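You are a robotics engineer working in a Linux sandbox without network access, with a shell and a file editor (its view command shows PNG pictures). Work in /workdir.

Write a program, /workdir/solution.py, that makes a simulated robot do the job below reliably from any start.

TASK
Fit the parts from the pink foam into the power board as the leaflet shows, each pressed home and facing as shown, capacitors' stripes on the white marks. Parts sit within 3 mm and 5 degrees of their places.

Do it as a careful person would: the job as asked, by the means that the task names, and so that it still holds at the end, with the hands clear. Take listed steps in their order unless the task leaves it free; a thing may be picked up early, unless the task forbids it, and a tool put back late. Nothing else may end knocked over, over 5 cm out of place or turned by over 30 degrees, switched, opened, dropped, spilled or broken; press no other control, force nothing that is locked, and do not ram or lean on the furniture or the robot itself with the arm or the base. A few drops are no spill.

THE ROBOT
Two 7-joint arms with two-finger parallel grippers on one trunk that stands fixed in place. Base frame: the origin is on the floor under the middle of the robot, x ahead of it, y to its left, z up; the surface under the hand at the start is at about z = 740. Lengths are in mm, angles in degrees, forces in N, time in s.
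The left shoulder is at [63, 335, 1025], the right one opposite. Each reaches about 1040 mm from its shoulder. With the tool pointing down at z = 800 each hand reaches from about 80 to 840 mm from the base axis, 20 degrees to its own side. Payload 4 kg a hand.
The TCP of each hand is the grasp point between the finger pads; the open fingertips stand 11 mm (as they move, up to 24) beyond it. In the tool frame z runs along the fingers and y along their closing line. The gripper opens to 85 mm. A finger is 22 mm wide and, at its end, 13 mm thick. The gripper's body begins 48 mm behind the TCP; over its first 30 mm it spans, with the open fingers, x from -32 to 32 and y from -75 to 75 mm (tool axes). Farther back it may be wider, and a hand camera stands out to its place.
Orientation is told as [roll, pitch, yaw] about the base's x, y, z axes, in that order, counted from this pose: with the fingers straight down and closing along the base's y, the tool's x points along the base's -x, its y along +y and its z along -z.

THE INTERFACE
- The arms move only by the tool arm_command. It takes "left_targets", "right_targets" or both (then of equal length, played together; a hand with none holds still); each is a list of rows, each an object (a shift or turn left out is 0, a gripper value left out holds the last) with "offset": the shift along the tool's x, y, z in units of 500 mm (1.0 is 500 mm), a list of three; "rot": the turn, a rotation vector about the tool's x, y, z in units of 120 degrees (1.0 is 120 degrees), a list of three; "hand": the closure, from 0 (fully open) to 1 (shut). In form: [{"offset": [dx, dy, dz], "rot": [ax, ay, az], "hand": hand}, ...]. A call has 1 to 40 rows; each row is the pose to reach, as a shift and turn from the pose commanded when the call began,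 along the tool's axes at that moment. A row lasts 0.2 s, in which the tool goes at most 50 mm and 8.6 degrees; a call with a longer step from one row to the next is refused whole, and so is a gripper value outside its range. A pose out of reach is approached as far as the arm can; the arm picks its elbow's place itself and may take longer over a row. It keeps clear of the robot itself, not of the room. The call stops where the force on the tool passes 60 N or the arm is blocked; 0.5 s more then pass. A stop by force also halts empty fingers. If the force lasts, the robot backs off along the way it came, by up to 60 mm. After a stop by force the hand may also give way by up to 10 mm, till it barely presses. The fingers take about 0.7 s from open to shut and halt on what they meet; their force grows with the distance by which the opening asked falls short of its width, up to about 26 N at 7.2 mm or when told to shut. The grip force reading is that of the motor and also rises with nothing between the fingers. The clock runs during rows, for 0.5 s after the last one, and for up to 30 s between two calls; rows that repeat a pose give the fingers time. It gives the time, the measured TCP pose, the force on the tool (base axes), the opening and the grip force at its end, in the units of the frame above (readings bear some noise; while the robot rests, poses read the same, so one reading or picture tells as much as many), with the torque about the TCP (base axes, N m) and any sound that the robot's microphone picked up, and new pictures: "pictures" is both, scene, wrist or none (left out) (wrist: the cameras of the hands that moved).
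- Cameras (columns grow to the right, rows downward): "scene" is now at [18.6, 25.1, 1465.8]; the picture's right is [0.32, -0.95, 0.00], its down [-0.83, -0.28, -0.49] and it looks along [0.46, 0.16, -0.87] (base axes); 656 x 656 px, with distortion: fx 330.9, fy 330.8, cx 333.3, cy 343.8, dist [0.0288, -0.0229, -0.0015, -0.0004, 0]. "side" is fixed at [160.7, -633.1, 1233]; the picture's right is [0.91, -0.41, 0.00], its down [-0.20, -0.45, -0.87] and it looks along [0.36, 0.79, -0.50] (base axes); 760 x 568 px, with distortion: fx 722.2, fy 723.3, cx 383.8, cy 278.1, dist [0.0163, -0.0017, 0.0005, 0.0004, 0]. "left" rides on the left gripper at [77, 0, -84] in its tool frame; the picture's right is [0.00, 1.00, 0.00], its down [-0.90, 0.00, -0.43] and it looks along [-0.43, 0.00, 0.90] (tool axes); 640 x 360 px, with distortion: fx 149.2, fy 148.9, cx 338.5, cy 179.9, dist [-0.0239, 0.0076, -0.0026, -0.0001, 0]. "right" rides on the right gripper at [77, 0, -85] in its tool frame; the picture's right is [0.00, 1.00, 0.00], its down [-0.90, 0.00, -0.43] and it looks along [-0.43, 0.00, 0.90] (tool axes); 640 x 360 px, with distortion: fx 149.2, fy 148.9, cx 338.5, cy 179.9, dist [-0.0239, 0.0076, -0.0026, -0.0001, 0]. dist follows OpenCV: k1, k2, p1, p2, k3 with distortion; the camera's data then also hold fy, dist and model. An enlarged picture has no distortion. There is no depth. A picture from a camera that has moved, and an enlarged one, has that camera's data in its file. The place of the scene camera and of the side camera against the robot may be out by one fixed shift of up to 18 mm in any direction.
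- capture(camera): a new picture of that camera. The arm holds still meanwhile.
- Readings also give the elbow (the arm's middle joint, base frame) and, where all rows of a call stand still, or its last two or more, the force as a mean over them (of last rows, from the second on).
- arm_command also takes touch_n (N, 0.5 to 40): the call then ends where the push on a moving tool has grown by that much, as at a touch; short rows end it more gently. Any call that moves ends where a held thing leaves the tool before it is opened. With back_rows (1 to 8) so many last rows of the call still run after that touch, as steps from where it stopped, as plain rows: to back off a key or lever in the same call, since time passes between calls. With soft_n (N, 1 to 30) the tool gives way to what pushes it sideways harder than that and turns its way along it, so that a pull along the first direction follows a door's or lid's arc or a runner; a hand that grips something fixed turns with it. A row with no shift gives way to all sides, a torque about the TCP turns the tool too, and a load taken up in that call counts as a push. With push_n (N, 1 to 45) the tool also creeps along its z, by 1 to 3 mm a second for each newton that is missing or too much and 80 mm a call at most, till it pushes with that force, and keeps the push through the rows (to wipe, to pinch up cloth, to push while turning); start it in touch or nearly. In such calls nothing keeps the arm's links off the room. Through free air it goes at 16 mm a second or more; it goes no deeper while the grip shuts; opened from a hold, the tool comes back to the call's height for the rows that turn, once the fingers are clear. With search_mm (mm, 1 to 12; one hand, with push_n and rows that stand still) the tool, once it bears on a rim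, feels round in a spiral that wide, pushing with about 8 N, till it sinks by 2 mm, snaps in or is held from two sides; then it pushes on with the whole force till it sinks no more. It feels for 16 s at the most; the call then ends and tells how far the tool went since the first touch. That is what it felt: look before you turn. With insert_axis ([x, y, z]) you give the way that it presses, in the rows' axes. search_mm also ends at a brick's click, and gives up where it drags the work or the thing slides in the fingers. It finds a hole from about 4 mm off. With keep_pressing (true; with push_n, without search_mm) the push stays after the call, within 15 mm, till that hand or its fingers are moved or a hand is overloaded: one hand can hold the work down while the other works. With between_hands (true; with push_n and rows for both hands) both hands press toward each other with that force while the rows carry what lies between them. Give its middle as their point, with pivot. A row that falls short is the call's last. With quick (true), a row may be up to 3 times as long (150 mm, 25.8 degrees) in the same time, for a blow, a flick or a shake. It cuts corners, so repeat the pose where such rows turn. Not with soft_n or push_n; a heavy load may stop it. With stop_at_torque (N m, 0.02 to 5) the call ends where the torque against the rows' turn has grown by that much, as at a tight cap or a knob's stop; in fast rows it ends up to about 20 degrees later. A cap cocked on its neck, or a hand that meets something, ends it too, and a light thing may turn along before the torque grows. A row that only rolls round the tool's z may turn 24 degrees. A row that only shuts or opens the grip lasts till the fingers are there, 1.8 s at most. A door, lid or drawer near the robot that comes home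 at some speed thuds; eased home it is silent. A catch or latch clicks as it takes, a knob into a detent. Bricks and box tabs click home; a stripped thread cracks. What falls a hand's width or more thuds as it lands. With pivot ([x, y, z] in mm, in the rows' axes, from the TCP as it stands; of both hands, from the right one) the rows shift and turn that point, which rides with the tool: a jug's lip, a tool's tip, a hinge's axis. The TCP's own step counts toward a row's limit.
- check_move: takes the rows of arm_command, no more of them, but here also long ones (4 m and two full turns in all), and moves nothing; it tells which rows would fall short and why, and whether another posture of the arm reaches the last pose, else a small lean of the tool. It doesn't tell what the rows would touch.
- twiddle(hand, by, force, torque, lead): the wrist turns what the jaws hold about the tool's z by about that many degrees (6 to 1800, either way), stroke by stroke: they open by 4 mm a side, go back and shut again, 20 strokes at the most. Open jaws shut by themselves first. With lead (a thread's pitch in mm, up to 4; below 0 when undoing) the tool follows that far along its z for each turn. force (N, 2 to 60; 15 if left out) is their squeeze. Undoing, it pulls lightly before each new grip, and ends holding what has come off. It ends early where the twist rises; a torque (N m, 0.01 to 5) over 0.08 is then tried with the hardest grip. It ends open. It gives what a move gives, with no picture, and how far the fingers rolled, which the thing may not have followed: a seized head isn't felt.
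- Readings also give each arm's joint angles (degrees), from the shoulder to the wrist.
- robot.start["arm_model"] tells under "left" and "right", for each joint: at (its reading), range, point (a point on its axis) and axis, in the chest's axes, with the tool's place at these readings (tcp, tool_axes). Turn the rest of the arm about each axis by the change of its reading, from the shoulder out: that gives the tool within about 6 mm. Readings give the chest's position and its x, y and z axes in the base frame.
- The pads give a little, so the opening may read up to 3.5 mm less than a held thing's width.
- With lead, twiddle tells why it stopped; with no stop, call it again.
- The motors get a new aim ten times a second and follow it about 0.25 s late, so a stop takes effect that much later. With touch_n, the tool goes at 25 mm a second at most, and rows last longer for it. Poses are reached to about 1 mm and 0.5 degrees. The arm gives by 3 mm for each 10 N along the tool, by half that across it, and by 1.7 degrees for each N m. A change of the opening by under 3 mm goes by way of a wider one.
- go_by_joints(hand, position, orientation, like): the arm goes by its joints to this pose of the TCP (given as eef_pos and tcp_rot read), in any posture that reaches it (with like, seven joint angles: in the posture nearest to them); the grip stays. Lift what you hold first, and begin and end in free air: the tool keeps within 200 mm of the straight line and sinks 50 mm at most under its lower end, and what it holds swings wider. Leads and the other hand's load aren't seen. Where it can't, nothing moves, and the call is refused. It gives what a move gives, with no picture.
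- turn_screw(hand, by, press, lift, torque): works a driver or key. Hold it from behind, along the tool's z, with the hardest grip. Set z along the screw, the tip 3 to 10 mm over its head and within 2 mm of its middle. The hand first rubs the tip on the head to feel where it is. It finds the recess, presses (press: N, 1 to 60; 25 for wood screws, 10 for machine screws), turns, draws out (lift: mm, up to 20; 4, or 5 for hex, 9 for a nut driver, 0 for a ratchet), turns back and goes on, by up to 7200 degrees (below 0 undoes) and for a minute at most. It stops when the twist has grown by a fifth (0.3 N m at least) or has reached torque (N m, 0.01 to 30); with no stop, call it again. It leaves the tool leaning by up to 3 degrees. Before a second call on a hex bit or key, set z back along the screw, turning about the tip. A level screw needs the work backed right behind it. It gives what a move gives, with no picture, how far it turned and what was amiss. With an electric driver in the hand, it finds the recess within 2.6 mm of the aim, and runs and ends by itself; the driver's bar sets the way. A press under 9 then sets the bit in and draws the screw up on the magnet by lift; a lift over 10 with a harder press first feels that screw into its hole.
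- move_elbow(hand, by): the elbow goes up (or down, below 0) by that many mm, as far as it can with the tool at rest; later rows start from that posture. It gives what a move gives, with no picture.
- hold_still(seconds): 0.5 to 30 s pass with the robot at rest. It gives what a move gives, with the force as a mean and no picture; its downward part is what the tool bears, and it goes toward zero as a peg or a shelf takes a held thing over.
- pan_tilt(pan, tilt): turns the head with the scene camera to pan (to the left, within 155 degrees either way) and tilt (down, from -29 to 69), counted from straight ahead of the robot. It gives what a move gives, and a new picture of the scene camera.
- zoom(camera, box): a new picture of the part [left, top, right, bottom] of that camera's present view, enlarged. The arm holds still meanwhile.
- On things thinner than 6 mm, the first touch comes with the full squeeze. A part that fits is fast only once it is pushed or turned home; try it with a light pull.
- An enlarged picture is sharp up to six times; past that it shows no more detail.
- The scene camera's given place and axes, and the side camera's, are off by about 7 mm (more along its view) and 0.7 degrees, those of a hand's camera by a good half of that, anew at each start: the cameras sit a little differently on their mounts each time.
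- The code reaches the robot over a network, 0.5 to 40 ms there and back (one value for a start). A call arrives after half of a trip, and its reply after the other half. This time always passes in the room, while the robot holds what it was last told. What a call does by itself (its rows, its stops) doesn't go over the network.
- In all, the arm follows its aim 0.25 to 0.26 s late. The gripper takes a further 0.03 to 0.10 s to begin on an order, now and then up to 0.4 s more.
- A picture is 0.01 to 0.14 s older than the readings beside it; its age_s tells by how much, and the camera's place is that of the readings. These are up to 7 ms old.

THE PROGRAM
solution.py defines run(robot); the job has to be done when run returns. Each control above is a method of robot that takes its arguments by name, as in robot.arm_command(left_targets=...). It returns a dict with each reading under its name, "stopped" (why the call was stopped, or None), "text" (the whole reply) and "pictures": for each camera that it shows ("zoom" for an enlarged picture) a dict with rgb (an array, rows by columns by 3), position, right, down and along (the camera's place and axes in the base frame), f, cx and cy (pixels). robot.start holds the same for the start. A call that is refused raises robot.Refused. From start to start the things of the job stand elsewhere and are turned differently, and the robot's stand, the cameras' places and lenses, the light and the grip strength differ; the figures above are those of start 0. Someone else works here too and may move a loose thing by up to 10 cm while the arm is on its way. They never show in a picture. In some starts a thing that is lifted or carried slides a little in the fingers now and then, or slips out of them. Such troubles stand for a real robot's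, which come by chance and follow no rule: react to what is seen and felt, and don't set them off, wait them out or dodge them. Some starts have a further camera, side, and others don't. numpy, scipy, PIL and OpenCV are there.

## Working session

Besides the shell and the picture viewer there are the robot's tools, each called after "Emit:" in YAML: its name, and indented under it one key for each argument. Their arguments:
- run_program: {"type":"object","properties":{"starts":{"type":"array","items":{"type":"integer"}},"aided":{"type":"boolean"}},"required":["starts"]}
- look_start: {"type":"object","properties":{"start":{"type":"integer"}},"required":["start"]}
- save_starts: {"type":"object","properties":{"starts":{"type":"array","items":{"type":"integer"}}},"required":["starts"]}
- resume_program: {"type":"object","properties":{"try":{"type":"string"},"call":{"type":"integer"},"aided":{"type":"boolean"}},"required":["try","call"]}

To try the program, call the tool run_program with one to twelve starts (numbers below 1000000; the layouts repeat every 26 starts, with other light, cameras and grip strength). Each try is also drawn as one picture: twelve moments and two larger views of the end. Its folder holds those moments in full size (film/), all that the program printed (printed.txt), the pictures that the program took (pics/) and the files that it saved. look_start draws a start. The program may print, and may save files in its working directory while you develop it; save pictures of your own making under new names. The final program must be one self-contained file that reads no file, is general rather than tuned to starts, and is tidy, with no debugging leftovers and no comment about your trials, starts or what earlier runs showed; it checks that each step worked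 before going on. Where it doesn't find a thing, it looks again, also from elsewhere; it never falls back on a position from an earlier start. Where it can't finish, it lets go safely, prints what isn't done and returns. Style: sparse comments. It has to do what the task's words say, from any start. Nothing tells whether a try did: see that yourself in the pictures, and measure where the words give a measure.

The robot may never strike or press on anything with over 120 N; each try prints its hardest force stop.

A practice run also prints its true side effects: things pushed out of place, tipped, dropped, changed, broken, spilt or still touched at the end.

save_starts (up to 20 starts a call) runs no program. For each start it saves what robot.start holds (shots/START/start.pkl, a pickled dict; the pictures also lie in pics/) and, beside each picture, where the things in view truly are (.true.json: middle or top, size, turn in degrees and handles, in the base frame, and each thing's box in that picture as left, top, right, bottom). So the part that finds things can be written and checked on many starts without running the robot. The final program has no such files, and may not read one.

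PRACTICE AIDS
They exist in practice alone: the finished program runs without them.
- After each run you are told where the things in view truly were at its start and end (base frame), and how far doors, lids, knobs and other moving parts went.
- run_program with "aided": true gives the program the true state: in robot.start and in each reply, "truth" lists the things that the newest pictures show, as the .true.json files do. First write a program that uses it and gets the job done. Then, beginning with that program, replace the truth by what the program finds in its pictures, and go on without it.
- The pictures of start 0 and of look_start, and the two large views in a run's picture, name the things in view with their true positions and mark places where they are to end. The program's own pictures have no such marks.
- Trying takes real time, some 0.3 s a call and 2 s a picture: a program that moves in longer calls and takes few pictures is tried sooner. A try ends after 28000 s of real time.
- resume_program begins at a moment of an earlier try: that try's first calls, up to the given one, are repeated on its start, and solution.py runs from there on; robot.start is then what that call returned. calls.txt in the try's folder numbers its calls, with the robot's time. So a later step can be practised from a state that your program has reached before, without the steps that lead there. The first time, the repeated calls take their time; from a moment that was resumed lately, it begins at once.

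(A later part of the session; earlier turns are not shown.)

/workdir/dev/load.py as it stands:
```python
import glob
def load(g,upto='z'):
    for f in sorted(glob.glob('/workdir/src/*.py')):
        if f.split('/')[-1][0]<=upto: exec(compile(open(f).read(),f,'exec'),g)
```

```bash
cd /workdir; cat src/d_arm.py src/e_grasp.py
```

```text
# ---------------------------------------------------------------- arms

class Chain:
    """The kinematics of one arm."""

    def __init__(self, start, side):
        model = start['arm_model'][side]
        chest = Pose(start['chest position'], np.array(start['chest axes']).T)
        self.at = np.array(model['at'])
        self.points = chest(model['point'])
        self.axes = unit(model['axis']) @ chest.R.T
        self.tool = chest @ Pose(model['tcp'], Rotation.from_matrix(np.array(model['tool_axes']).T).as_matrix())
        self.limits = np.array(model['range'])
        self.limits[3] += 6, 3
        self.limits[5, 0] = 8
        self.limits[6] += 6, -6
        self.shoulder = self.points[1]

    def forward(self, q):
        R, t, points, axes = np.eye(3), np.zeros(3), [], []
        for point, axis, change in zip(self.points, self.axes, q - self.at):
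            points.append(R @ point + t)
            axes.append(R @ axis)
            R = R @ turn(axis, change)
            t = points[-1] - R @ point
        return Pose(t, R) @ self.tool, np.array(points), np.array(axes)

    def follow(self, q, goal):
        """The joints after the least motion to the goal, or None."""
        for _ in range(6):
            pose, points, axes = self.forward(q)
            error = np.r_[(goal.p - pose.p) / 300, np.radians(rotvec(goal.R @ pose.R.T))]
            size = np.linalg.norm(error)
            if size < 2e-3:
                return q
            J = np.vstack([np.cross(axes, pose.p - points).T / 300, axes.T])
            step = J.T @ np.linalg.solve(J @ J.T + 1e-4 * np.eye(6), error)
            q = q + np.degrees(step) * min(1, 0.5 / np.abs(step).max())
        return None

    def room(self, q):
        """How far the nearest joint is from its end."""
        return min((q - self.limits[:, 0]).min(), (self.limits[:, 1] - q).min())


def between(a, b, extra_turn=0):
    """Row poses from a to b: a straight line, a turn about the vertical and the least tilt."""
    x, y, z, w = Rotation.from_matrix(b.R @ a.R.T).as_quat()
    yaw = wrap(2 * np.degrees(np.arctan2(z, w)))
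    tilt = rotvec(turn(Z, -yaw) @ b.R @ a.R.T)
    yaw += extra_turn
    n = max(np.linalg.norm(b.p - a.p) / 45, np.linalg.norm([*tilt[:2], abs(yaw) + abs(tilt[2])]) / 8)
    n = max(int(np.ceil(n)), 1)
    return [Pose(a.p + (b.p - a.p) * t, turn(Z, yaw * t) @ from_rotvec(tilt * t) @ a.R)
            for t in np.arange(1, n + 1) / n]


def lifted(pose, level):
    return pose.moved(max(level - pose.p[2], 0) * Z)


def levelled(pose):
    return Pose(pose.p, align(pose.R[:, 2], -Z) @ pose.R)


class Arm:
    def __init__(self, robot, side):
        self.side, self.chain, self.lens = side, Chain(robot.start, side), Lens()
        self.read(robot.start)
        self.aim, self.opening = self.pose, self.width
        self.camera = robot.start['pictures'][side]
        self.mount = self.pose.inv() @ View(self.camera, self.lens).told
        self.sign = 1 if side == 'left' else -1
        self.home = np.array([480, 560 * self.sign, 970])
        self.load = self.hold = None

    def read(self, reply):
        R = Rotation.from_euler('xyz', reply[self.side + '_tcp_rot'], degrees=True).as_matrix()
        self.pose = Pose(reply[self.side + '_eef_pos'], R @ TOOL_DOWN)
        self.q = np.array(reply[self.side + '_joint angles'])
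        self.width = reply[self.side + '_width']

    def stretch(self, pose):
        """The distance from the shoulder to the wrist."""
        return np.linalg.norm(pose.along(-310 * Z).p - self.chain.shoulder)

    def reaches(self, pose):
        return 250 < self.stretch(pose) < 731

    def strain(self, point):
        """How awkward it is to reach straight down to a point."""
        stretch = self.stretch(upright(point + 30 * Z, 0))
        return max(290 - stretch, stretch - 680, 0) / 40

    def route(self, stops, start=None, q=None):
        """Row poses through the stops that keep all joints off their ends, and the last joints."""
        q, start, rows = self.q if q is None else q, start or self.aim, []
        for stop in stops:
            for extra in (0, 360, -360) if self.reaches(stop) and start.gap(stop)[1] > 5 else (0,):
                leg, joints = between(start, stop, extra), q
                for pose in leg:
                    before, joints = joints, self.chain.follow(joints, pose)
                    if joints is None or np.abs(joints - before).max() > 30 or \
                            self.chain.room(joints) < min(4, self.chain.room(q) - 0.5):
                        break
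                else:
                    break
            else:
                return None, None
            rows, q, start = rows + leg + [stop], joints, stop
        return rows, q


class Body:
    """Both arms, and the calls that move them and take their pictures."""

    def __init__(self, robot):
        self.robot, self.bench = robot, Bench()
        self.arms = self.left, self.right = Arm(robot, 'left'), Arm(robot, 'right')

    def note(self, reply):
        for arm in self.arms:
            arm.read(reply)
        return reply

    def play(self, arm, rows, opening=None, **options):
        """Plays row poses. Gives the reply of the last call."""
        if opening is not None:
            arm.opening = min(opening, 85)
        grip = {} if opening is None else {'hand': float(1 - arm.opening / 85)}
        while True:
            steps = list(itertools.takewhile(lambda step: step.gap(Pose())[1] < 165,
                                             (arm.aim.inv() @ pose for pose in rows[:40])))
            targets = [dict(grip, offset=(step.p / 500).tolist(), rot=(rotvec(step.R) / 120).tolist()) for step in steps]
            reply = self.note(self.robot.arm_command(**{arm.side + '_targets': targets}, **options))
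            goal, rows = rows[len(steps) - 1], rows[len(steps):]
            distance, twist = arm.pose.gap(goal)
            astray = bool(reply['stopped']) or distance > 8 or twist > 3
            arm.aim = arm.pose if astray or 'push_n' in options else goal
            for holder in self.arms:
                if holder.load and (holder.width < 3 or holder is arm and 'left the tool' in (reply['stopped'] or '')):
                    holder.load = None
                    raise Lost('a part slipped out of the fingers')
            if astray and not options:
                raise Trouble(f"the {arm.side} arm was held up: {reply['stopped']}")
            if astray or not rows:
                return reply

    def line(self, arm, goal, opening=None, step=45, **options):
        """Moves straight to the goal in rows of at most step mm."""
        start, w = arm.aim, rotvec(goal.R @ arm.aim.R.T)
        n = int(np.ceil(max(start.gap(goal)[0] / step, np.linalg.norm(w) / 8, 1)))
        rows = [Pose(start.p + (goal.p - start.p) * t, from_rotvec(w * t) @ start.R) for t in np.arange(1, n + 1) / n]
        return self.play(arm, rows, opening, **options)

    def creep(self, arm, goal, touch=5):
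        """Goes slowly to the goal or to a touch. Gives how far it is short along its way."""
        way = unit(goal.p - arm.aim.p)
        self.line(arm, goal, step=3, touch_n=touch)
        return (goal.p - arm.pose.p) @ way

    def trim(self, arm, goal, tolerance=0.4):
        """Takes out what the friction of the joints leaves over."""
        for _ in range(3):
            error = goal.p - arm.pose.p
            if np.linalg.norm(error) < tolerance:
                break
            self.play(arm, [arm.aim.moved(0.8 * error)])

    def grip(self, arm, opening):
        self.play(arm, [arm.aim], opening)

    def outline(self, arm, opening=None):
        """Points on a hand and its load, in the tool's frame."""
        points = hand_points(max(arm.width, opening or 0))
        return np.vstack([points, arm.hold(arm.load.kind.skin[::15])]) if arm.load else points

    def path(self, arm, goal, start=None, q=None, points=None, beside=None):
        """Rows to the goal that pass low over everything and clear of a hand beside, and the last joints."""
        if not arm.reaches(goal):
            return None, None
        start, q = start or arm.aim, arm.q if q is None else q
        points, skyline = self.outline(arm) if points is None else points, self.bench.skyline()

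        def leg(a, b, joints):
            rows, end = arm.route([b], a, joints)
            if rows is None:
                return None, None
            swept = np.array([pose(np.vstack([np.zeros(3), points])) for pose in [a] + rows])
            swept = np.vstack([swept[:-1] * (1 - t) + swept[1:] * t for t in (0, 1 / 3, 2 / 3)])
            lack = (skyline[self.bench.grid.cells(swept)] - swept[..., 2]).max(1)
            if lack.max() <= 0:
                return rows, end
            level = (swept[:, 0, 2] + lack)[lack > 0].max()
            return arm.route([lifted(a, level), lifted(b, level), b], a, joints)

        def clear(rows):
            boxes, gaps = hand_boxes(60), []
            for pose in [start] + rows:
                seen = (beside.inv() @ pose)(points[::3])[:, None]
                gaps.append(np.maximum(boxes[..., 0] - seen, seen - boxes[..., 1]).max(-1).min())
            return min(gaps) > min(gaps[0] - 2, gaps[-1] - 2, 20)

        def drawn_in(pose):
            out = (pose.p - arm.chain.shoulder) * [1, 1, 0]
            near = levelled(pose).moved(unit(out) * np.clip(np.linalg.norm(out), 400, 560) - out)
            return lifted(near, near.p[2] - self.bench.headroom(near(points), skyline))

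        behind = goal.along(-70 * Z)
        for stops in ([goal], [drawn_in(goal), goal], [drawn_in(start), drawn_in(goal), goal],
                      [behind, goal], [drawn_in(start), behind, goal]):
            rows, joints = [], q
            for a, b in zip([start] + stops, stops):
                more, joints = leg(a, b, joints)
                if more is None:
                    break
                rows += more
            else:
                if beside is None or clear(rows):
                    return rows, joints
        return None, None

    def travel(self, arm, goal, opening=None):
        other, points = self.other(arm), self.outline(arm, opening)
        rows, _ = self.path(arm, goal, points=points, beside=other.aim)
        if rows is None and not other.load:
            self.park(other)
            rows, _ = self.path(arm, goal, points=points)
        if rows is None:
            raise Trouble(f'the {arm.side} arm found no way')
        self.play(arm, rows, opening)

    def raise_elbow(self, arm):
        _, (_, shoulder, _, elbow, _, wrist, _), _ = arm.chain.forward(arm.q)
        if abs((elbow - shoulder) @ unit(np.cross(wrist - shoulder, Z))) > 60:
            self.note(self.robot.move_elbow(hand=arm.side, by=200))

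    def park(self, arm):
        if np.linalg.norm(arm.aim.p - arm.home) < 20:
            return
        swing = heading(arm.home - arm.chain.shoulder) - heading(arm.aim.along(-310 * Z).p - arm.chain.shoulder)
        for more in (0, 45, -45, 90, -90):
            goal = Pose(arm.home, turn(Z, swing + more) @ levelled(arm.aim).R)
            rows, _ = self.path(arm, goal, beside=self.other(arm).aim)
            if rows:
                self.play(arm, rows)
                return self.raise_elbow(arm)
        self.line(arm, Pose(arm.aim.p * [1, 1, 0] + 950 * Z, arm.aim.R), touch_n=20)
        self.note(self.robot.go_by_joints(hand=arm.side, position=arm.home.tolist(), orientation=[0, 0, 180],
                                          like=[-30 * arm.sign, 25, 0, 90, 0, 65, 0]))
        arm.aim = arm.pose

    def other(self, arm):
        return self.right if arm is self.left else self.left

    def covers(self):
        return [solid.placed(arm.pose) for arm in self.arms for solid in hand_solids(arm.width)]

    def enlarge(self, arm, centre, zoom):
        size = np.array(arm.camera['rgb'].shape[1::-1])
        half = size / zoom / 2
        centre = np.clip(np.array([arm.camera['cx'], arm.camera['cy']]) + arm.camera['f'] * np.array(centre), half, size - half)
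        box = np.r_[centre - half, centre + half].astype(int).tolist()
        return self.robot.zoom(camera=arm.side, box=box)['pictures']['zoom']

    def look(self, arm, target, zoom=4):
        seen = (arm.pose @ arm.mount).inv()(target)
        return View(self.enlarge(arm, seen[:2] / seen[2], zoom), arm.lens, self.covers())

    def look_wide(self, arm):
        tiles = [self.enlarge(arm, (u, v), 3.2) for v in (-0.75, -0.05) for u in (-0.63, 0.63)]
        return View(stitch(tiles), arm.lens, self.covers())


# ---------------------------------------------------------------- grasps

PAD, HOVER, STROKE = 11, 45, 26


def lip(kind):
    """How much of a part's top the giving hand leaves to the taking one."""
    return np.clip(0.4 * kind.height, 5.5, 9) + 1.5


def contact(points, tip):
    """How pads that end at z = tip meet points in the tool's frame: the middle, the width and how poor it is."""
    under = points[(np.abs(points[:, 0]) < PAD - 1) & (points[:, 2] < tip - 1)]
    if len(under) < 12:
        return 0, 0, np.inf
    ends = under[:, 1].min(), under[:, 1].max()
    patches = [under[np.abs(under[:, 1] - y) < 0.5][:, ::2] for y in ends]
    first, last = np.max([p.min(0) for p in patches], 0), np.min([p.max(0) for p in patches], 0)
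    bite, length, centre = tip - first[1], last[0] - first[0], points[:, 0].mean()
    lever = max(first[0] - centre, centre - last[0], 0)
    poor = max(9 - bite, 0) / 5 + max(10 - length, 0) / 8 + lever / 10
    return np.mean(ends), np.ptp(ends), poor if bite > 3 and (last > first - 0.8).all() else np.inf


def seated(kind, hold, opening):
    """The pose that a part takes in the tool's frame when the pads squeeze it."""
    axes = np.vstack([hold.R.T, -hold.R.T])
    across = axes[axes[:, 1].argmax()]
    if kind.rolls and abs(hold.R[1, 2]) < 0.7:
        across = Y - hold.R[1, 2] * hold.R[:, 2]
    hold = hold.turned(align(across, Y), hold(kind.middle))
    return hold.moved(-contact(hold(kind.skin), fingertip(opening))[0] * Y)


def resting(kind, hold):
    """The side on which a held part can lie with the least lean of the tool, as a direction in the tool's frame."""
    top = hold.R[:, 2]
    sides = [sign * axis for axis in hold.R.T[:2] for sign in (1, -1)]
    if kind.rolls:
        sides = [Z - top[2] * top] if abs(top[2]) < 0.99 else [X, -X]
    if len(kind.pins) > 2:
        sides.append(-top)
    return unit(max(sides, key=lambda side: unit(side)[2] - 2 * abs(unit(side)[1]) - 0.01 * side[0]))


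class Grasp:
    """A way to take a part. Its role is to 'fit' it, to 'give' it to the other hand or to 'move' it."""

    def __init__(self, arm, role, part, pose, width, opening, cost):
        self.arm, self.role, self.part, self.hold = arm, role, part, pose.inv() @ part.pose
        self.width, self.opening, self.cost = width, opening, cost

    @property
    def pose(self):
        return self.part.pose @ self.hold.inv()

    @property
    def hover(self):
        return self.pose.along(-HOVER * Z)


def orientations(part):
    """The turns of the tool in which the pads meet a part squarely, from above."""
    x, y, top = part.pose.R.T
    closings = [x, y]
    if part.kind.rolls:
        level = unit(np.cross(top, Z)) if abs(top[2]) < 0.99 else x
        closings = [turn(top, a) @ level for a in (range(0, 180, 20) if abs(top[2]) > 0.8 else (0,))]
    for closing, start in [(closing, top) for closing in closings] + [(top, x)]:
        if abs(closing[2]) < 0.65:
            for pitch, side in itertools.product(range(0, 360, 15), (1, -1)):
                along = turn(closing, pitch) @ start
                if angle(along, -Z) < 50:
                    yield np.c_[np.cross(side * closing, along), side * closing, along]


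def roles(part, R):
    """What a grasp with this turn of the tool is good for, and at what cost."""
    hold = Pose(R=R.T @ part.pose.R)
    top, lean = hold.R[:, 2], angle(R[:, 2], -Z) / 25
    off_top, endwise = angle(top, -Z), abs(top[1]) > 0.9
    if not endwise and off_top < 31:
        yield 'fit', lean + off_top / 30
    if not endwise and off_top > 89 and top[0] < 0.01:
        yield 'give', lean + (off_top - 90) / 60
    yield 'move', 3 + lean + 2 * endwise + max(angle(resting(part.kind, hold), Z) - 45, 0) / 8


def place_fingers(part, R, role, obstacles):
    """The best place of the pads for a turn of the tool: its cost, pose, width and opening."""
    kind, frame = part.kind, Pose(part.middle, R)
    endwise = abs(R[:, 1] @ part.pose.R[:, 2]) > 0.9
    own = frame.inv()(part.pose(kind.skin[endwise | (kind.skin[:, 2] > 0)]))
    deepest = own[:, 2].min() + (min(14, kind.height - 6) if role == 'fit' else 22)
    span = own[own[:, 2] < deepest + 2, 1]
    frame, own = frame.along((span.max() + span.min()) / 2 * Y), own - (span.max() + span.min()) / 2 * Y
    others = frame.inv()(obstacles)
    others = others[(np.abs(others[:, :2]) < 139).all(1)]
    depths = np.full((280, 280), 1e3)
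    np.minimum.at(depths, tuple((others[:, :2] + 140.5).astype(int).T), others[:, 2])

    slides = np.arange(int(own[:, 0].min()) - 6, own[:, 0].max() + 7, 1).astype(int)
    tips = np.full(len(slides), min(deepest, own[:, 2].max() + 3))
    if role == 'give':
        top = R.T @ part.pose.R[:, 2]
        spare = kind.height - lip(kind) - kind.middle[2] - top[0] * slides - PAD * abs(top[0])
        tips = np.minimum(tips, spare / max(top[2], 1e-3))

    best = (np.inf,)
    for play, doubt in ((5, 0), (3, 0.7), (1.5, 2)):
        if best[0] <= doubt:
            break
        width, limits = np.ptp(span), tips
        for index, (xs, ys, zs) in enumerate(hand_boxes(width + 2 * play, width)[:11]):
            side, below = (play / 2, 1.5) if index < 4 else (play + 1, 4)
            left, right = (np.array([xs, ys]) + [-side, side] + 140.5).astype(int).T
            profile = depths[:, left[1]:right[1] + 1].min(1)
            lows = np.array([profile[left[0] + slide:right[0] + slide + 1].min() for slide in slides])
            limits = np.minimum(limits, lows - zs[1] - below + fingertip(width))
        for slide, tip in zip(slides, limits):
            _, held, poor = contact(own - slide * X, tip)
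            cost = doubt + poor + abs(slide) / 50
            if cost < best[0] and held > width - (1 if endwise else 7):
                best = cost, frame.along((slide, 0, tip - fingertip(held))), held, width + 2 * play
    return best


def shoves(bench, part):
    """Strokes of the shut fingertips that push a part into the open: their merits and first poses."""
    relief, own, points = bench.relief(part), part.pose(part.kind.skin), hand_points(0, step=3)
    free = bench.bare & (relief < own[:, 2].min() + 5)
    room = cv2.distanceTransform(free.astype(np.uint8), cv2.DIST_L2, 3) * bench.grid.step
    relief = cv2.dilate(relief, disc(1))
    for yaw, aside in itertools.product(range(0, 360, 15), range(-12, 13, 4)):
        frame = upright(part.middle, yaw).along(aside * X)
        local, way = frame.inv()(own), frame.R[:, 1]
        start = frame.along((local[:, 1].min() - 17) * Y)
        rise = 2 - min(bench.headroom(start(points) + gone * way, relief) for gone in np.linspace(0, STROKE, 6))
        bite = fingertip(0) - rise - local[np.abs(local[:, 0]) < PAD - 2, 2].min(initial=np.inf)
        gaps = [np.percentile(room[bench.grid.cells(own + gone * way)], 5) for gone in (8, 15, 22)]
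        if bite > 4:
            outward = way @ unit(part.middle - bench.foam.p)
            yield np.minimum(gaps, 20).sum() + 3 * min(bite, 8) - abs(aside) - 3 * outward, start.moved(rise * Z)


def taking(kind, pose, across, side):
    """The pose and width with which a hand takes a part by its top, with its x along a given line."""
    x = side * unit(across)
    z = unit(x * (x @ pose.R[:, 2]) - pose.R[:, 2])
    frame = Pose(pose(kind.middle * [1, 0, 0] + (kind.height - lip(kind) + 1.5) * Z), np.c_[x, np.cross(z, x), z])
    frame = frame.along(frame.inv()(pose(kind.middle)) * X)
    middle, width, _ = contact(frame.inv()(pose(kind.skin)), 0)
    return frame.along((0, middle, -fingertip(width))), width
```

```bash
cd /workdir; sed -n 1,270p src/f_job.py
```

```text
# ---------------------------------------------------------------- the job

SURVEY = {'right': [(40, -250), (-140, -250), (-140, -20), (40, -20)], 'left': [(-140, 200), (40, 200)]}
CALIBRATION = [(0, 0, 230, 0), (0, -25, 190, 90), (60, 22, 220, -50), (120, 0, 230, 0), (180, 20, 220, -50),
               (90, -25, 190, 90)]
INSPECTION = [(60, 75, 75), (60, -75, 75), (0, 0, 70)]


class Job(Body):
    def __init__(self, robot):
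        super().__init__(robot)
        self.doubted = set()

    # Finding things

    def find_foam(self, picture):
        for pan, tilt in ((0, 60), (25, 55), (-25, 55), (0, 40), (0, 68)):
            foam = picture and find_face([View(picture, Lens())], pinkish, self.bench.table + FOAM_RISE)
            if foam:
                return foam
            for arm in self.arms:
                self.park(arm)
            picture = self.robot.pan_tilt(pan=pan, tilt=tilt)['pictures']['scene']
        raise Trouble('the pink foam was not found')

    def vantage(self, arm, eye, yaw=0, pitch=0):
        """Brings a camera to a place, or as near as the arm gets."""
        pose = upright(np.zeros(3), yaw, pitch)
        inward, skyline = unit((arm.chain.shoulder - eye) * [1, 1, 0]), self.bench.skyline()
        for pull, more in itertools.product(range(0, 300, 30), (0, 15, -15)):
            goal = Pose(R=turn(Z, more) @ pose.R)
            goal.p = eye + pull * inward - goal.R @ arm.mount.p
            if self.bench.headroom(goal(self.outline(arm)), skyline) > 0:
                rows, _ = self.path(arm, goal)
                if rows:
                    self.play(arm, rows, 85)
                    return True
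        return False

    def circle(self, arm, centre, stands):
        self.park(self.other(arm))
        views = [self.look(arm, centre, 2.6) for yaw, pitch, height, back in stands
                 if self.vantage(arm, centre + height * Z - back * turn(Z, arm.sign * yaw) @ X, arm.sign * yaw, pitch)]
        if not views:
            raise Trouble(f'the {arm.side} camera found no place to look from')
        return views

    def overview(self, shift):
        views = []
        for arm in (self.right, self.left):
            self.park(self.other(arm))
            for place in SURVEY[arm.side]:
                if self.vantage(arm, self.bench.foam.p + (*place, 300 - FOAM_RISE) + shift):
                    views.append(self.look_wide(arm))
        return views

    def prepare(self, first):
        """Finds the foam and the board, calibrates the cameras on their holes and finds the parts."""
        bench = self.bench
        bench.foam, bench.foam_size = self.find_foam(first and self.robot.start['pictures']['scene'])
        views = self.overview(np.zeros(3) if first else RANDOM.uniform((-60, -60, 0), (40, 150, 40)))
        board = find_face(views, orange, bench.table + BOARD_RISE)
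        if not board:
            raise Trouble('the board was not found')
        bench.set_board(board[0])
        close = {}
        for arm, face, ground in ((self.left, bench.board, printed_board), (self.right, bench.foam, pinkish)):
            close[arm] = self.circle(arm, face.p, CALIBRATION)
            face.p[2] = calibrate(close[arm] + [view for view in views if view.lens is arm.lens], face.p, ground)
        bench.table = (bench.foam.p[2] - FOAM_RISE + bench.board.p[2] - BOARD_RISE) / 2
        bench.place_board(close[self.left], 180)
        self.take_stock(views)

    def take_stock(self, views):
        bench = self.bench
        bench.foam, bench.foam_size = find_face(views, pinkish, bench.foam.p[2]) or (bench.foam, bench.foam_size)
        bench.set_board(bench.board)
        survey = Survey(bench, views)
        survey.find_parts()
        survey.map_obstacles()

    def search_again(self):
        """Looks over the whole bench anew, from somewhat elsewhere."""
        bench, views = self.bench, self.overview(RANDOM.uniform((-40, -60, -50), (20, 60, 0)))
        seen, size = find_face(views, orange, bench.board.p[2]) or (bench.board, BOARD_SIZE)
        twist = wrap(2 * heading(bench.board.R.T @ seen.R[:, np.argmax(size)])) / 2
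        moved = np.allclose(sorted(size), sorted(BOARD_SIZE), atol=12) and \
            (abs(twist) > 2 or np.linalg.norm(seen.p - bench.board.p) > 4)
        if moved:
            bench.board = Pose(seen.p, turn(Z, twist) @ bench.board.R)
        self.take_stock(views)
        if moved:
            bench.place_board(self.circle(self.left, bench.board.p, CALIBRATION[::2]), 6)

    def inspect(self, part, preferred):
        """Looks at a loose part from near by, and improves its pose and those of its neighbours."""
        spot, skyline, points = part.middle, self.bench.skyline(), hand_points(60)
        tries = itertools.product(self.arms, (0, 20, -20, 35), range(-180, 180, 30))
        for arm, tilt, yaw in sorted(tries, key=lambda t: abs(t[1]) + abs(t[2]) / 20 + 25 * (t[0] is not preferred)):
            R = turn(unit(np.cross(spot - arm.chain.shoulder, Z)), tilt) @ turn(Z, yaw) @ levelled(arm.aim).R
            poses = [Pose(spot - R @ offset, R) for offset in INSPECTION]
            lacks = [max(-self.bench.headroom(pose(points), skyline), 0) for pose in poses]
            poses = [pose.moved(lack * Z) for pose, lack in zip(poses, lacks)]
            if max(lacks) < 45 and all(map(arm.reaches, poses)):
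                rows, q = self.path(arm, poses[0], points=points)
                if rows and arm.route(poses[1:], poses[0], q)[0]:
                    break
        else:
            raise Trouble(f'the {part.kind.name} is out of reach')
        self.park(self.other(arm))
        views = []
        for pose in poses:
            self.travel(arm, pose, 60)
            views.append(self.look(arm, spot))
        self.raise_elbow(arm)
        self.recognise(part, views)

    def recognise(self, part, views):
        bench, kind = self.bench, part.kind
        for other in bench.loose:
            if other is not part and np.linalg.norm(other.middle - part.middle) < kind.radius + other.kind.radius + 25:
                sights = bench.sights(other.kind, views, other.middle, without=other)
                if len(sights) > 1:
                    pose, score = refine(other.kind, sights, other.pose)
                    other.pose = pose if score > 0.15 else other.pose
        centre, best = part.middle, (0,)
        for spot in [centre] + [centre + turn(Z, a) @ (14 * X) for a in range(0, 360, 60)]:
            sights = bench.sights(kind, views, spot, without=part)
            if sights and best[0] < 0.25:
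                guesses = [refine(kind, sights, pose) for pose in (part.pose, bench.search(kind, sights, spot))]
                pose, score, _ = settle(kind, sights, max(guesses, key=lambda guess: guess[1])[0])
                if score > best[0] and not any(Part(kind, pose).overlaps(o) for o in bench.parts if o is not part and o.kind is kind):
                    best = score, pose
        if best[0] < 0.15:
            bench.phantoms.append((kind, centre))
            bench.loose.remove(part)
            raise Lost(f'the {kind.name} is not where it was seen')
        part.score, part.pose = best

    # Planning

    def takers(self, index):
        """The arms that can seat a part in a slot, with how awkward that is."""
        spot = self.bench.slot(index).p
        return {arm: arm.strain(spot) + (arm is self.right) / 2 for arm in self.arms
                if arm.reaches(upright(spot + 30 * Z, 0)) and arm.reaches(upright(spot + 90 * Z, 0))}

    def plan(self, part, index=None):
        """The best grasp that an arm can make, or None. Without a slot, the part is only to be moved."""
        takers = {} if index is None else self.takers(index)
        hands = {'fit': takers, 'give': {self.other(arm): cost for arm, cost in takers.items()},
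                 'move': {arm: arm.strain(part.middle) / 10 for arm in self.arms}}
        options = [(cost + more, role, arm, R) for R in orientations(part) for role, cost in roles(part, R)
                   for arm, more in hands[role].items() if arm.reaches(Pose(part.middle, R).along(-HOVER * Z))]
        obstacles, relief, best = self.bench.obstacles(part), self.bench.relief(part), None
        for cost, role, arm, R in sorted(options, key=lambda option: option[0]):
            if best and cost >= best.cost:
                break
            poor, *place = place_fingers(part, R, role, obstacles)
            if place and self.bench.headroom(place[0](hand_points(place[2], np.s_[9:])), relief) > 8:
                cost += poor + 2.5 * sum(gap < 8 and twist < 20 for gap, twist in map(place[0].gap, part.failed))
                grasp = Grasp(arm, role, part, *place, cost)
                if (not best or cost < best.cost) and self.feasible(grasp, index):
                    best = grasp
        return best

    def feasible(self, grasp, index):
        arm = grasp.arm
        rows, q = self.path(arm, grasp.hover, points=hand_points(max(grasp.opening, arm.width)))
        if rows and arm.route([grasp.pose, grasp.pose.moved((HOVER - 10) * Z)], grasp.hover, q)[0]:
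            return grasp.role != 'fit' or bool(self.seat_poses(arm, index, grasp.hold, grasp.opening, grasp.hover, q))
        return False

    def seat_poses(self, arm, index, hold, opening, start=None, q=None):
        """The poses of a hand that seat its part, the nearest first."""
        bench, found = self.bench, []
        for spin in (0,) if SLOTS[index][0].faces else (0, 180):
            goal = bench.slot(index) @ Pose(R=turn(Z, spin)) @ hold.inv()
            rows, end = self.path(arm, goal.moved(HOVER * Z), start, q)
            if rows and arm.route([goal], rows[-1], end)[0] and \
                    bench.headroom(goal(hand_points(opening, step=4)), bench.relief()) > 0:
                found.append((len(rows) + max(abs(end[6]) - 150, 0) * 3, goal))
        return [goal for _, goal in sorted(found, key=lambda item: item[0])]

    def first_reached(self, arm, options, points=None):
        """Of some poses with their costs, the cheapest that an arm can come down to."""
        for _, goal in sorted(options, key=lambda option: option[0]):
            if arm.reaches(goal) and arm.reaches(goal.along(-HOVER * Z)):
                rows, q = self.path(arm, goal.moved(HOVER * Z), points=points)
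                if rows and arm.route([goal], rows[-1], q)[0]:
                    return goal
        return None

    def stations(self):
        """Turns of the two hands' common frame over the foam, with the place where they meet."""
        for lean, shift in itertools.product((15, 0, 30, -15), (-15, -70, 40)):
            yield turn(Y, lean), self.bench.foam.p + shift * X

    def clearance(self, centre, clouds):
        """How far a meeting of the hands must be raised."""
        return max(-self.bench.headroom(np.vstack(clouds), self.bench.skyline()), self.bench.table + 70 - centre[2]) + 5

    # Handling

    def pick(self, grasp):
        arm, part, bench = grasp.arm, grasp.part, self.bench
        self.park(self.other(arm))
        self.travel(arm, grasp.hover, grasp.opening)
        sights = bench.sights(part.kind, [self.look(arm, part.middle)], part.middle, without=part)
        if not sights or refine(part.kind, sights, part.pose, (0.7, 0.7, 0.7, 2, 2, 2), bands=(1.4, 0.8))[1] < 0.3 * part.score:
            part.failed.append(grasp.pose)
            raise Trouble(f'the {part.kind.name} has moved')
        goal = grasp.pose
        part.failed.append(goal)
        depth = fingertip(grasp.width) - grasp.hold(part.kind.skin)[:, 2].min()
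        self.line(arm, goal.along(-(depth + 5) * Z))
        self.trim(arm, goal.along(-(depth + 5) * Z), 0.7)
        if self.creep(arm, goal) > 2.5:
            raise Trouble(f'a finger met something beside the {part.kind.name}')
        if arm.aim is arm.pose:
            self.line(arm, arm.aim.along(-0.7 * Z))
        else:
            self.trim(arm, goal, 0.7)
        hold = arm.pose.inv() @ part.pose
        self.grip(arm, 0)
        if abs(arm.width - grasp.width + 0.5) > 2.5:
            self.grip(arm, grasp.opening)
            raise Trouble(f'the fingers did not close on the {part.kind.name} as planned')
        bench.loose.remove(part)
        arm.load, arm.hold = part, seated(part.kind, hold, arm.width)
        self.line(arm, arm.aim.moved(10 * Z), step=5)
        self.line(arm, arm.aim.moved((HOVER - 20) * Z))

    def put_down(self, arm):
        """Lays the load on the foam."""
        bench, part, hold = self.bench, arm.load, arm.hold
        self.park(self.other(arm))
        spot, down = bench.free_spot([a.chain.shoulder for a in self.arms]), resting(part.kind, hold)
        level = np.degrees(np.arctan2(down[0], down[2]))
        points, relief, options = self.outline(arm), bench.relief(), []
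        for pitch, yaw in itertools.product(np.linspace(0, np.clip(level, -45, 45), 5), range(-180, 180, 30)):
            R = turn(Z, yaw) @ levelled(arm.aim).R @ turn(Y, -pitch)
            goal = Pose(spot - R @ hold(part.kind.middle), R)
            goal = goal.moved(-bench.headroom(goal(points), relief) * Z)
            drop = goal(hold(part.kind.skin))[:, 2].min() - spot[2]
            options.append((drop + abs(pitch - level) / 4 + abs(yaw) / 90, goal))
        goal = self.first_reached(arm, options)
        if goal is None:
            raise Trouble(f'there is no place to put the {part.kind.name} down')
        self.travel(arm, goal.moved(HOVER * Z))
        self.line(arm, goal.moved(8 * Z))
        self.creep(arm, goal.moved(-4 * Z), 3)
        self.line(arm, arm.aim.moved(0.6 * Z))
        part.pose, part.failed, arm.load = arm.pose @ hold, [], None
        bench.loose.append(part)
        self.line(arm, arm.aim, arm.width + 4)
        self.grip(arm, arm.width + 10)
        self.line(arm, arm.aim.along(-HOVER * Z))

    def shove(self, part):
        """Pushes a part that no grasp can take into the open."""
        options = [(15 * sum(gap < 8 for gap, _ in map(start.gap, part.failed)) - merit, start)
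                   for merit, start in shoves(self.bench, part)]
        for arm in sorted(self.arms, key=lambda arm: arm.strain(part.middle)):
            start = self.first_reached(arm, options, hand_points(arm.width))
            if start:
                break
        else:
```

```bash
cd /workdir; sed -n 270,530p src/f_job.py; cat dev/harness.py
```

```text
        else:
            raise Trouble(f'the {part.kind.name} can be neither gripped nor pushed')
        part.failed.append(start)
        self.park(self.other(arm))
        self.travel(arm, start.moved(HOVER * Z), 0)
        self.trim(arm, start.moved(HOVER * Z), 0.7)
        if self.creep(arm, start) < 3:
            short = self.creep(arm, start.along(STROKE * Y), 8)
            part.pose = part.pose.moved(max(STROKE - short - 4, 0) * start.R[:, 1])
            self.line(arm, arm.aim.along(-3 * Y))
        self.line(arm, arm.aim.moved(HOVER * Z))

    def measure(self, arm, turns_over):
        """Fits the pose of the load in the hand, from both hands' cameras."""
        kind, pose = arm.load.kind, arm.pose @ arm.hold
        centre = pose(kind.middle)
        sights = [Sight(self.look(eye, centre, 5), kind, centre) for eye in self.arms]
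        axes = np.c_[np.cross(arm.pose.R[:, 1], pose.R[:, 2]), arm.pose.R[:, 1], pose.R[:, 2]]
        doubt = dict(spread=(2.5, 0.5, 2.5, 1, 6, 10 if kind.rolls else 1), axes=axes, least_shown=0.4)
        pose, score, _ = settle(kind, sights, pose, turns_over, **doubt)
        if score < 0.1:
            raise Trouble(f'the {kind.name} was not recognised in the hand')
        arm.hold = arm.pose.inv() @ pose

    def meeting(self, giver, index):
        """Poses of both hands for a hand-over, and the side of the taker's camera."""
        taker, kind, hold = self.other(giver), giver.load.kind, giver.hold
        apart = angle(hold.R[:, 2], -Z)
        for (lean, centre), share in itertools.product(self.stations(), (0.5, 0.35, 0.65)):
            R = lean @ turn(X, taker.sign * share * apart) @ upright(centre, taker.sign * 90).R
            give = Pose(centre - R @ hold(kind.middle), R)
            for side in (1, -1):
                take, width = taking(kind, give @ hold, give.R[:, 1], side)
                rise = self.clearance(centre, [give(self.outline(giver)), take(hand_points(width + 10))]) * Z
                ready = take.moved(rise).along(-HOVER * Z)
                rows, q = self.path(taker, ready, points=hand_points(60), beside=give.moved(rise))
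                if rows and taker.chain.room(q) > 12 and self.can_stand(giver, give.moved(rise)) and \
                        self.seat_poses(taker, index, take.inv() @ give @ hold, width + 6, ready, q):
                    return give.moved(rise), ready, side
        raise Trouble(f'there is no way to hand the {kind.name} over')

    def can_stand(self, arm, pose, beside=None):
        rows, q = self.path(arm, pose, beside=beside)
        return bool(rows) and arm.chain.room(q) > 12

    def hand_over(self, giver, index):
        taker, part = self.other(giver), giver.load
        give, ready, side = self.meeting(giver, index)
        self.travel(giver, give)
        self.travel(taker, ready, 60)
        self.measure(giver, False)
        pose = giver.pose @ giver.hold
        take, width = taking(part.kind, pose, giver.pose.R[:, 1], side)
        pads = pose.inv()(giver.pose([(x, 0, fingertip(giver.width)) for x in (-PAD, PAD)]))
        free = part.kind.height - pads[:, 2].max()
        if free < 5 or angle(pose.R[:, 2], -giver.pose.R[:, 2]) < 70:
            raise Trouble(f'the {part.kind.name} sits badly in the hand')
        take = take.along(min(free - lip(part.kind) + 0.3, 0) * Z)
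        near = take.along(-(lip(part.kind) + 3) * Z)
        self.line(taker, near, width + 10)
        self.trim(taker, near, 0.7)
        if self.creep(taker, take) > 2:
            raise Trouble(f'the taking hand met something beside the {part.kind.name}')
        self.trim(taker, take, 0.5)
        self.grip(taker, 0)
        if abs(taker.width - width + 0.5) > 2.5:
            self.grip(taker, width + 10)
            raise Trouble(f'the taking hand did not close on the {part.kind.name} as planned')
        taker.load, taker.hold, giver.load = part, seated(part.kind, taker.pose.inv() @ pose, taker.width), None
        self.grip(giver, giver.width + 14)
        self.line(giver, giver.aim.along(-HOVER * Z))
        self.grip(giver, 60)

    def present(self, arm):
        """Shows a hand's load to the other hand's camera."""
        other, kind, hold = self.other(arm), arm.load.kind, arm.hold
        self.park(other)
        for (lean, centre), yaw in itertools.product(self.stations(), (180, 0)):
            R = lean @ turn(X, -45 * arm.sign) @ upright(centre, yaw).R
            show = Pose(centre - R @ hold(kind.middle), R)
            R = lean @ turn(X, 45 * arm.sign) @ upright(centre, 90 * arm.sign).R
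            watch = Pose(centre, R).along((8, 0, -45 - kind.radius))
            rise = self.clearance(centre, [show(self.outline(arm)), watch(hand_points(60))]) * Z
            if self.can_stand(arm, show.moved(rise)) and self.can_stand(other, watch.moved(rise), show.moved(rise)):
                self.travel(arm, show.moved(rise))
                return self.travel(other, watch.moved(rise), 60)
        raise Trouble(f'there is no way to show the {kind.name} to the other hand')

    def check_holes(self, index, view):
        """Shifts the board to where its empty holes are seen. Tells whether they were."""
        bench, spot = self.bench, self.bench.slot(index).p
        holes = bench.board(bench.empty_holes())
        dots = view.on_level(find_dots(view, spot, printed_board), spot[2])
        shift, count = best_shift(holes[np.linalg.norm(holes - spot, axis=1) < 60, :2], dots[:, :2], 3, 0.8)
        if count >= 2:
            bench.set_board(bench.board.moved((*shift, 0)))
        return count >= 2

    def insert(self, arm, index):
        """Sets the load's pins in their holes and pushes. Tells whether the part went in."""
        bench, kind = self.bench, arm.load.kind
        self.line(arm, arm.aim.along(-25 * Z))
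        if arm is self.right:
            self.park(self.left)
        goals = self.seat_poses(arm, index, arm.hold, arm.width + 6)
        if not goals:
            raise Trouble(f'there is no way to seat the {kind.name}')
        seat = bench.board.inv() @ goals[0]
        aside = goals[0].moved((HOVER + 5) * Z - (25 + kind.radius / 2) * levelled(goals[0]).R[:, 0])
        self.travel(arm, aside if self.path(arm, aside)[0] else goals[0].moved(HOVER * Z))
        if not self.check_holes(index, self.look(arm, bench.slot(index).p, 3)) and index not in self.doubted:
            self.doubted.add(index)
            raise Lost(f'the holes for the {kind.name} are not where they were seen')
        goal = bench.board @ seat
        self.travel(arm, goal.moved(HOVER * Z))
        self.line(arm, goal.moved((PIN + 12) * Z))
        if self.creep(arm, goal.moved((PIN + 2.5) * Z)) < 1.5:
            self.trim(arm, goal.moved((PIN + 2.5) * Z), 0.3)
            reply = self.play(arm, [arm.aim] * 3, push_n=15, search_mm=3, insert_axis=(-arm.aim.R[2]).tolist())
            miss = arm.pose.p - goal.p
            if np.linalg.norm(miss[:2]) < 3.5 and miss[2] < (4 if 'snap' in reply['text'] else 1.5):
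                return True
        self.line(arm, arm.aim.moved(HOVER * Z), step=10)
        return False

    def press(self, arm, index):
        """Lets go of the part, presses it home and checks how it stands."""
        bench, part = self.bench, arm.load
        kind, slot, arm.load = part.kind, bench.slot(index), None
        part.pose, bench.fitted[index] = slot, part
        self.grip(arm, arm.width + 6)
        self.line(arm, arm.aim.along(-22 * Z))
        top = Pose(slot((0, 0, kind.height + fingertip(0))), levelled(arm.aim).R)
        self.line(arm, top.moved(9 * Z), 0)
        self.grip(arm, 0)
        self.creep(arm, top.moved(-6 * Z), 12)
        proud = arm.pose.p[2] - top.p[2]
        self.line(arm, top.moved(HOVER * Z), 60)
        sights = bench.sights(kind, [self.look(arm, part.middle, 5)], part.middle, without=part)
        pose, score, margin = settle(kind, sights, slot, False, spread=(1, 1, 1, 1, 1, 3), axes=slot.R)
        if abs(proud) > 2 or score < 0.1 or differ(kind, pose, slot) > 90 and margin > 0.02:
            part.pose = pose
            bench.loose.append(bench.fitted.pop(index))
            raise Trouble(f'the {kind.name} does not sit as it should')

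    # The order of the work

    def choose(self, index):
        """The part to handle next for a slot: one that is in the way there, else one that belongs there."""
        bench, kind = self.bench, SLOTS[index][0]
        room = bench.slot(index)(kind.skin[::5])
        parts = [part for part in bench.loose if part.hull.distance(room).min() < 14] or \
            [part for part in bench.loose if part.kind is kind]
        if not parts:
            bench.phantoms = bench.phantoms[1:]
            raise Lost(f'no {kind.name} was found')
        return min(parts, key=lambda part: 0.3 * len(part.failed) - part.score)

    def fetch(self, index):
        """One try at bringing a part, held by its top, before both cameras. Gives the arm that holds it, if any."""
        part, takers = self.choose(index), self.takers(index)
        if not takers:
            raise Lost('the board is out of reach')
        taker = min(takers, key=takers.get)
        self.inspect(part, taker if part.pose.R[2, 2] > 0.8 else self.other(taker))
        grasp = self.plan(part, index if part.kind is SLOTS[index][0] else None) or self.make_room(part)
        if grasp is None:
            return self.shove(part)
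        self.pick(grasp)
        if grasp.role == 'move':
            return self.put_down(grasp.arm)
        if grasp.role == 'give':
            self.hand_over(grasp.arm, index)
            return self.other(grasp.arm)
        self.present(grasp.arm)
        return grasp.arm

    def make_room(self, part):
        """A grasp that takes a neighbour of the part away, or None."""
        gap = lambda other: part.hull.distance(other.pose(other.kind.skin[::5])).min()
        for other in sorted((other for other in self.bench.loose if other is not part and gap(other) < 16), key=gap):
            if len(other.failed) < 2 and self.plan(other):
                self.inspect(other, self.right)
                return self.plan(other)
        return None

    def fit(self, index):
        arm = self.fetch(index)
        for _ in range(3) if arm else ():
            self.measure(arm, False)
            if self.insert(arm, index):
                return self.press(arm, index)
            self.present(arm)
        if arm:
            raise Trouble(f'the {SLOTS[index][0].name} did not go into its holes')

    def let_go(self):
        """Backs the hands off, and lays down what they hold."""
        skyline, together = self.bench.skyline(), np.linalg.norm(self.left.aim.p - self.right.aim.p) < 130
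        for arm in sorted(self.arms, key=lambda arm: arm.load is not None):
            if not arm.load:
                self.grip(arm, max(arm.opening, arm.width + 6))
            if together or self.bench.headroom(arm.aim(self.outline(arm)), skyline) < 0:
                self.line(arm, arm.aim.along(-HOVER * Z), touch_n=25)
        for arm in self.arms:
            if arm.load:
                self.put_down(arm)

    def finish_step(self, indices):
        """Fits the parts of one step of the leaflet, and clears up after each trouble."""
        troubles, troubled, lost = 0, False, False
        for _ in range(20 + 5 * len(indices)):
            left = [index for index in indices if index not in self.bench.fitted]
            if not left:
                return
            try:
                if troubled:
                    self.let_go()
                if lost:
                    self.search_again()
                troubled = lost = False
                self.fit(left[troubles // 4 % len(left)])
            except (Trouble, self.robot.Refused) as trouble:
                print('trying again:', trouble)
                troubles, troubled = troubles + 1, True
                lost = lost or isinstance(trouble, Lost) or troubles % 3 == 0
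        raise Trouble('a step of the leaflet could not be finished')

    def work(self):
        for attempt in range(4):
            try:
                self.prepare(attempt == 0)
                break
            except (Trouble, self.robot.Refused) as trouble:
                print('looking again:', trouble)
        else:
            raise Trouble('the things of the job were not found')
        numbers = itertools.count()
        for step in STEPS:
            self.finish_step([next(numbers) for _ in step])

    def stand_back(self):
        for action in (self.let_go, lambda: self.park(self.left), lambda: self.park(self.right)):
            try:
                action()
            except (Trouble, self.robot.Refused) as trouble:
                print('while standing back:', trouble)


def run(robot):
    job = Job(robot)
    try:
        job.work()
    except Trouble as trouble:
        print('stopped:', trouble)
    finally:
        job.stand_back()
    missing = [kind.name for index, (kind, _) in enumerate(SLOTS) if index not in job.bench.fitted]
    print('not fitted: ' + ', '.join(missing) if missing else 'all parts are fitted')
"""Development harness: runs the job with logging and fit overlays."""
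import sys, os, time, pickle, traceback; sys.path.insert(0,'/workdir/dev')
import load, spy
load.load(globals())
np.set_printoptions(precision=1,suppress=True,linewidth=200)
KEY={k:n for n,k in KINDS.items()}
_run=run; S=None; COUNT=[0]; CTX=[]; SHOTS=[]
def ev(*a):
    S.log('>>',*a)
    with open('events.txt','a') as f: print('#%d'%S.n,*a,file=f)
def ov(sight,kind,pose,label,size=200):
    view=sight.view; reach=kind.radius*1.25+4
    w=Window(view.pose.p,pose(kind.middle),reach,reach/(size//2)*0.9999)
    im=cv2.warpPerspective(view.rgb,view.matrix[:,:3]@w.to_ray,(w.size,)*2,flags=cv2.INTER_CUBIC|cv2.WARP_INVERSE_MAP)
    near,owner,normal=w.draw([s.placed(pose) for s in kind.solids])
    e=np.zeros(near.shape,bool)
    for a,b in((np.s_[1:],np.s_[:-1]),(np.s_[:,1:],np.s_[:,:-1])):
        e[a]|=(owner[a]!=owner[b])|((owner[a]>=0)&((normal[a]*normal[b]).sum(-1)<0.8))
    im[e]=(im[e]*0.5+np.array([255,0,255])*0.5).astype(np.uint8)
    cv2.putText(im,label,(2,12),0,0.4,(0,0,0),3); cv2.putText(im,label,(2,12),0,0.4,(255,255,255),1)
    return im[:size,:size]
def dump(name,kind,sights,pose0,pose,kw):
    """What is needed to repeat a fit offline."""
    vs=[dict(file=s.view.file,fix=(s.view.lens.fix.p,s.view.lens.fix.R),gain=s.view.lens.gain,told=(s.view.told.p,s.view.told.R),f=s.view.f,centre=s.view.centre,
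             covers=[(c.corners.astype(np.float32),c.paint,c.planes.astype(np.float32)) for c in s.covers]) for s in sights]
    with open('fits.pkl','ab') as f: pickle.dump(dict(name=name,n=S.n,kind=KEY[kind],views=vs,pose0=(pose0.p,pose0.R),pose=(pose.p,pose.R),kw=kw),f)
_settle=settle
def settle(kind,sights,pose,turns_over=True,**kw):
    t=time.process_time(); r=_settle(kind,sights,pose,turns_over,**kw); name=CTX[-1]
    d=pose.inv()@r[0]
    ev(' fit',name,KEY[kind],'score %.2f margin %.2f'%r[1:],'mid',r[0](kind.middle),'z',(r[0].R[:,2]*10),'d',d(kind.middle)-kind.middle,rotvec(d.R),'cpu %.1f'%(time.process_time()-t))
    os.makedirs('fit',exist_ok=True)
    cv2.imwrite('fit/%04d_%s_%s.jpg'%(S.n,name,KEY[kind]),np.hstack([ov(s,kind,r[0],'%d %s %.2f %.2f'%(S.n,name[:4],*r[1:])) for s in sights])[...,::-1])
    dump(name,kind,sights,pose,r[0],dict(kw,turns_over=turns_over))
    return r
_refine=refine
def refine(kind,sights,pose,*a,**kw):
    r=_refine(kind,sights,pose,*a,**kw)
    if CTX and sys._getframe(1).f_code.co_name in('pick','has_slid'):
        name=sys._getframe(1).f_code.co_name; d=pose.inv()@r[0]
        ev(' fit',name,KEY[kind],'score %.2f'%r[1],'d',d(kind.middle)-kind.middle,rotvec(d.R))
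        os.makedirs('fit',exist_ok=True)
        cv2.imwrite('fit/%04d_%s_%s.jpg'%(S.n,name,KEY[kind]),np.hstack([ov(s,kind,r[0],'%d %s %.2f'%(S.n,name[:4],r[1])) for s in sights])[...,::-1])
        dump(name,kind,sights,pose,r[0],kw)
    return r
_view=View.__init__
def view_init(self,picture,*a,**k): _view(self,picture,*a,**k); self.file=S.zooms if S else 0
View.__init__=view_init
def wrapm(name,after=None):
    fn=getattr(Job,name)
    def w(self,*a,**k):
        if name=='fetch' and (COUNT[0]>TROUBLES or time.time()-S.t0>SECONDS): raise Enough()
        CTX.append(name); S.tag=name
        try: r=fn(self,*a,**k)
        except Trouble as e:
            if not getattr(e,'told',0): ev('TROUBLE in',name,type(e).__name__,e); e.told=1; COUNT[0]+=1
            raise
        finally: CTX.pop()
        if after: after(self,r,*a,**k)
        return r
    setattr(Job,name,w)
def stock(j,r,views):
    pickle.dump({a.side:(a.lens.fix.p,a.lens.fix.R,a.lens.gain) for a in j.arms},open('lens.pkl','wb'))
    b=j.bench; ev('stock',len(b.loose),'foam',b.foam.p,b.foam_size,'board',b.board.p,'%.1f'%heading(b.board.R[:,0]),'table %.1f'%b.table,' '.join('%s%.2f%s'%(KEY[p.kind],p.score,p.middle.round().astype(int)) for p in b.loose),'cpu %.0f'%time.process_time())
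    g=Grid(b.foam.p+[0,60,0],(300,480),1.0); acc=np.zeros(g.shape+(3,),np.float32); wt=np.zeros(g.shape,np.float32)
    for v in views:
        f=v.flatten(v.rgb,g,748); m=v.flatten((~v.silhouette(v.covers,5)).astype(np.float32),g,748)>.99
        ww=(m*np.exp(-(np.linalg.norm(g.points(740)-v.pose.p,axis=-1)-300)/8)).astype(np.float32); acc+=f*ww[...,None]; wt+=ww
    im=(acc/np.maximum(wt,1e-35)[...,None]).astype(np.uint8)
    for p in b.loose: cv2.polylines(im,[cv2.convexHull(((p.hull.corners[:,:2]-g.low)/g.step).astype(np.int32))],True,(255,0,255),1)
    im=np.rot90(im,1)[:,::-1].copy()
    for p in b.loose:
        c=(p.middle[:2]-g.low)/g.step; cv2.putText(im,KEY[p.kind],(int(g.shape[0]-c[1])+12,int(g.shape[1]-c[0])-8),0,.45,(255,255,255),1)
    cv2.imwrite('stock_%04d.jpg'%S.n,im[...,::-1])
    cv2.imwrite('relief_%04d.png'%S.n,np.rot90(np.clip((b.relief()-b.table)*1.5,0,255).astype(np.uint8),1)[:,::-1])
def planned(j,g,part,*a_):
    b=j.bench
    with open('plans.pkl','ab') as f: pickle.dump(dict(n=S.n,foam=(b.foam.p,b.foam.R),size=b.foam_size,board=(b.board.p,b.board.R),table=b.table,tall=cv2.imencode('.png',np.clip(b.tall,0,255).astype(np.uint8))[1],
        parts=[(KEY[p.kind],p.pose.p,p.pose.R) for p in b.loose],which=b.loose.index(part),fitted=list(b.fitted),arms=[(a.q,a.aim.p,a.aim.R) for a in j.arms],a=a_),f)
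    ev('plan',KEY[part.kind],'NONE' if g is None else f'{g.role} {g.arm.side} cost {g.cost:.1f} tilt {angle(g.pose.R[:,2],-Z):.0f} w {g.width:.1f}/{g.opening:.0f} at {g.pose.p}')
class Enough(Exception): pass
def fitted(j,r,index):
    ev('== fit',index,KEY[SLOTS[index][0]],'DONE' if index in j.bench.fitted else 'not yet','clock',S.clock,'cpu %.0f'%time.process_time(),'q3',j.left.q[2],j.right.q[2])
    if len(j.bench.fitted)>=LIMIT: raise Enough()
def held(j,r,*a):
    for arm in j.arms:
        if arm.load: ev(' held',arm.side,'w',arm.width,'at',arm.hold.p,'z',arm.hold.R[:,2]*10)
wrapm('take_stock',stock); wrapm('plan',planned); wrapm('fit',fitted); wrapm('pick',held); wrapm('hand_over',held)
_bs=best_shift
def best_shift(m,f,*a):
    r=_bs(m,f,*a)
    if sys._getframe(1).f_code.co_name=='check_holes': ev(' dots',len(m),len(f),r[1])
    return r
_ch=Job.check_holes
def ch(self,index,view):
    p=self.bench.board.p.copy(); r=_ch(self,index,view); ev(' holes',r,self.bench.board.p-p); return r
Job.check_holes=ch
_creep=Job.creep
def cr(self,arm,goal,*a):
    r=_creep(self,arm,goal,*a); ev(' creep',CTX[-1],'short %.1f'%r,'err',arm.pose.p-goal.p); return r
Job.creep=cr
wrapm('insert',lambda j,r,arm,index: ev(' insert',r,arm.side,'part at',j.bench.slot(index).inv()((arm.pose@arm.hold).p),S.last))
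for n in('prepare','inspect','put_down','measure','present','press','let_go','search_again','make_room','fetch','meeting','shove','stand_back'): wrapm(n)
LIMIT=99; SECONDS=1e9; TROUBLES=99
def print(*a,**k):
    import builtins
    if k or not a[0].startswith('trying'): builtins.print(*a,**k)
    if not k: ev('PRINT',*a)
def run(robot):
    global S
    S=spy.Spy(robot)
    try: _run(S)
    except Enough: pass
    except Exception:
        ev('CRASH',traceback.format_exc()); print('CRASH')
    ev('end clock',S.clock,'real %.0f'%(time.time()-S.t0),'cpu %.0f'%time.process_time())
```

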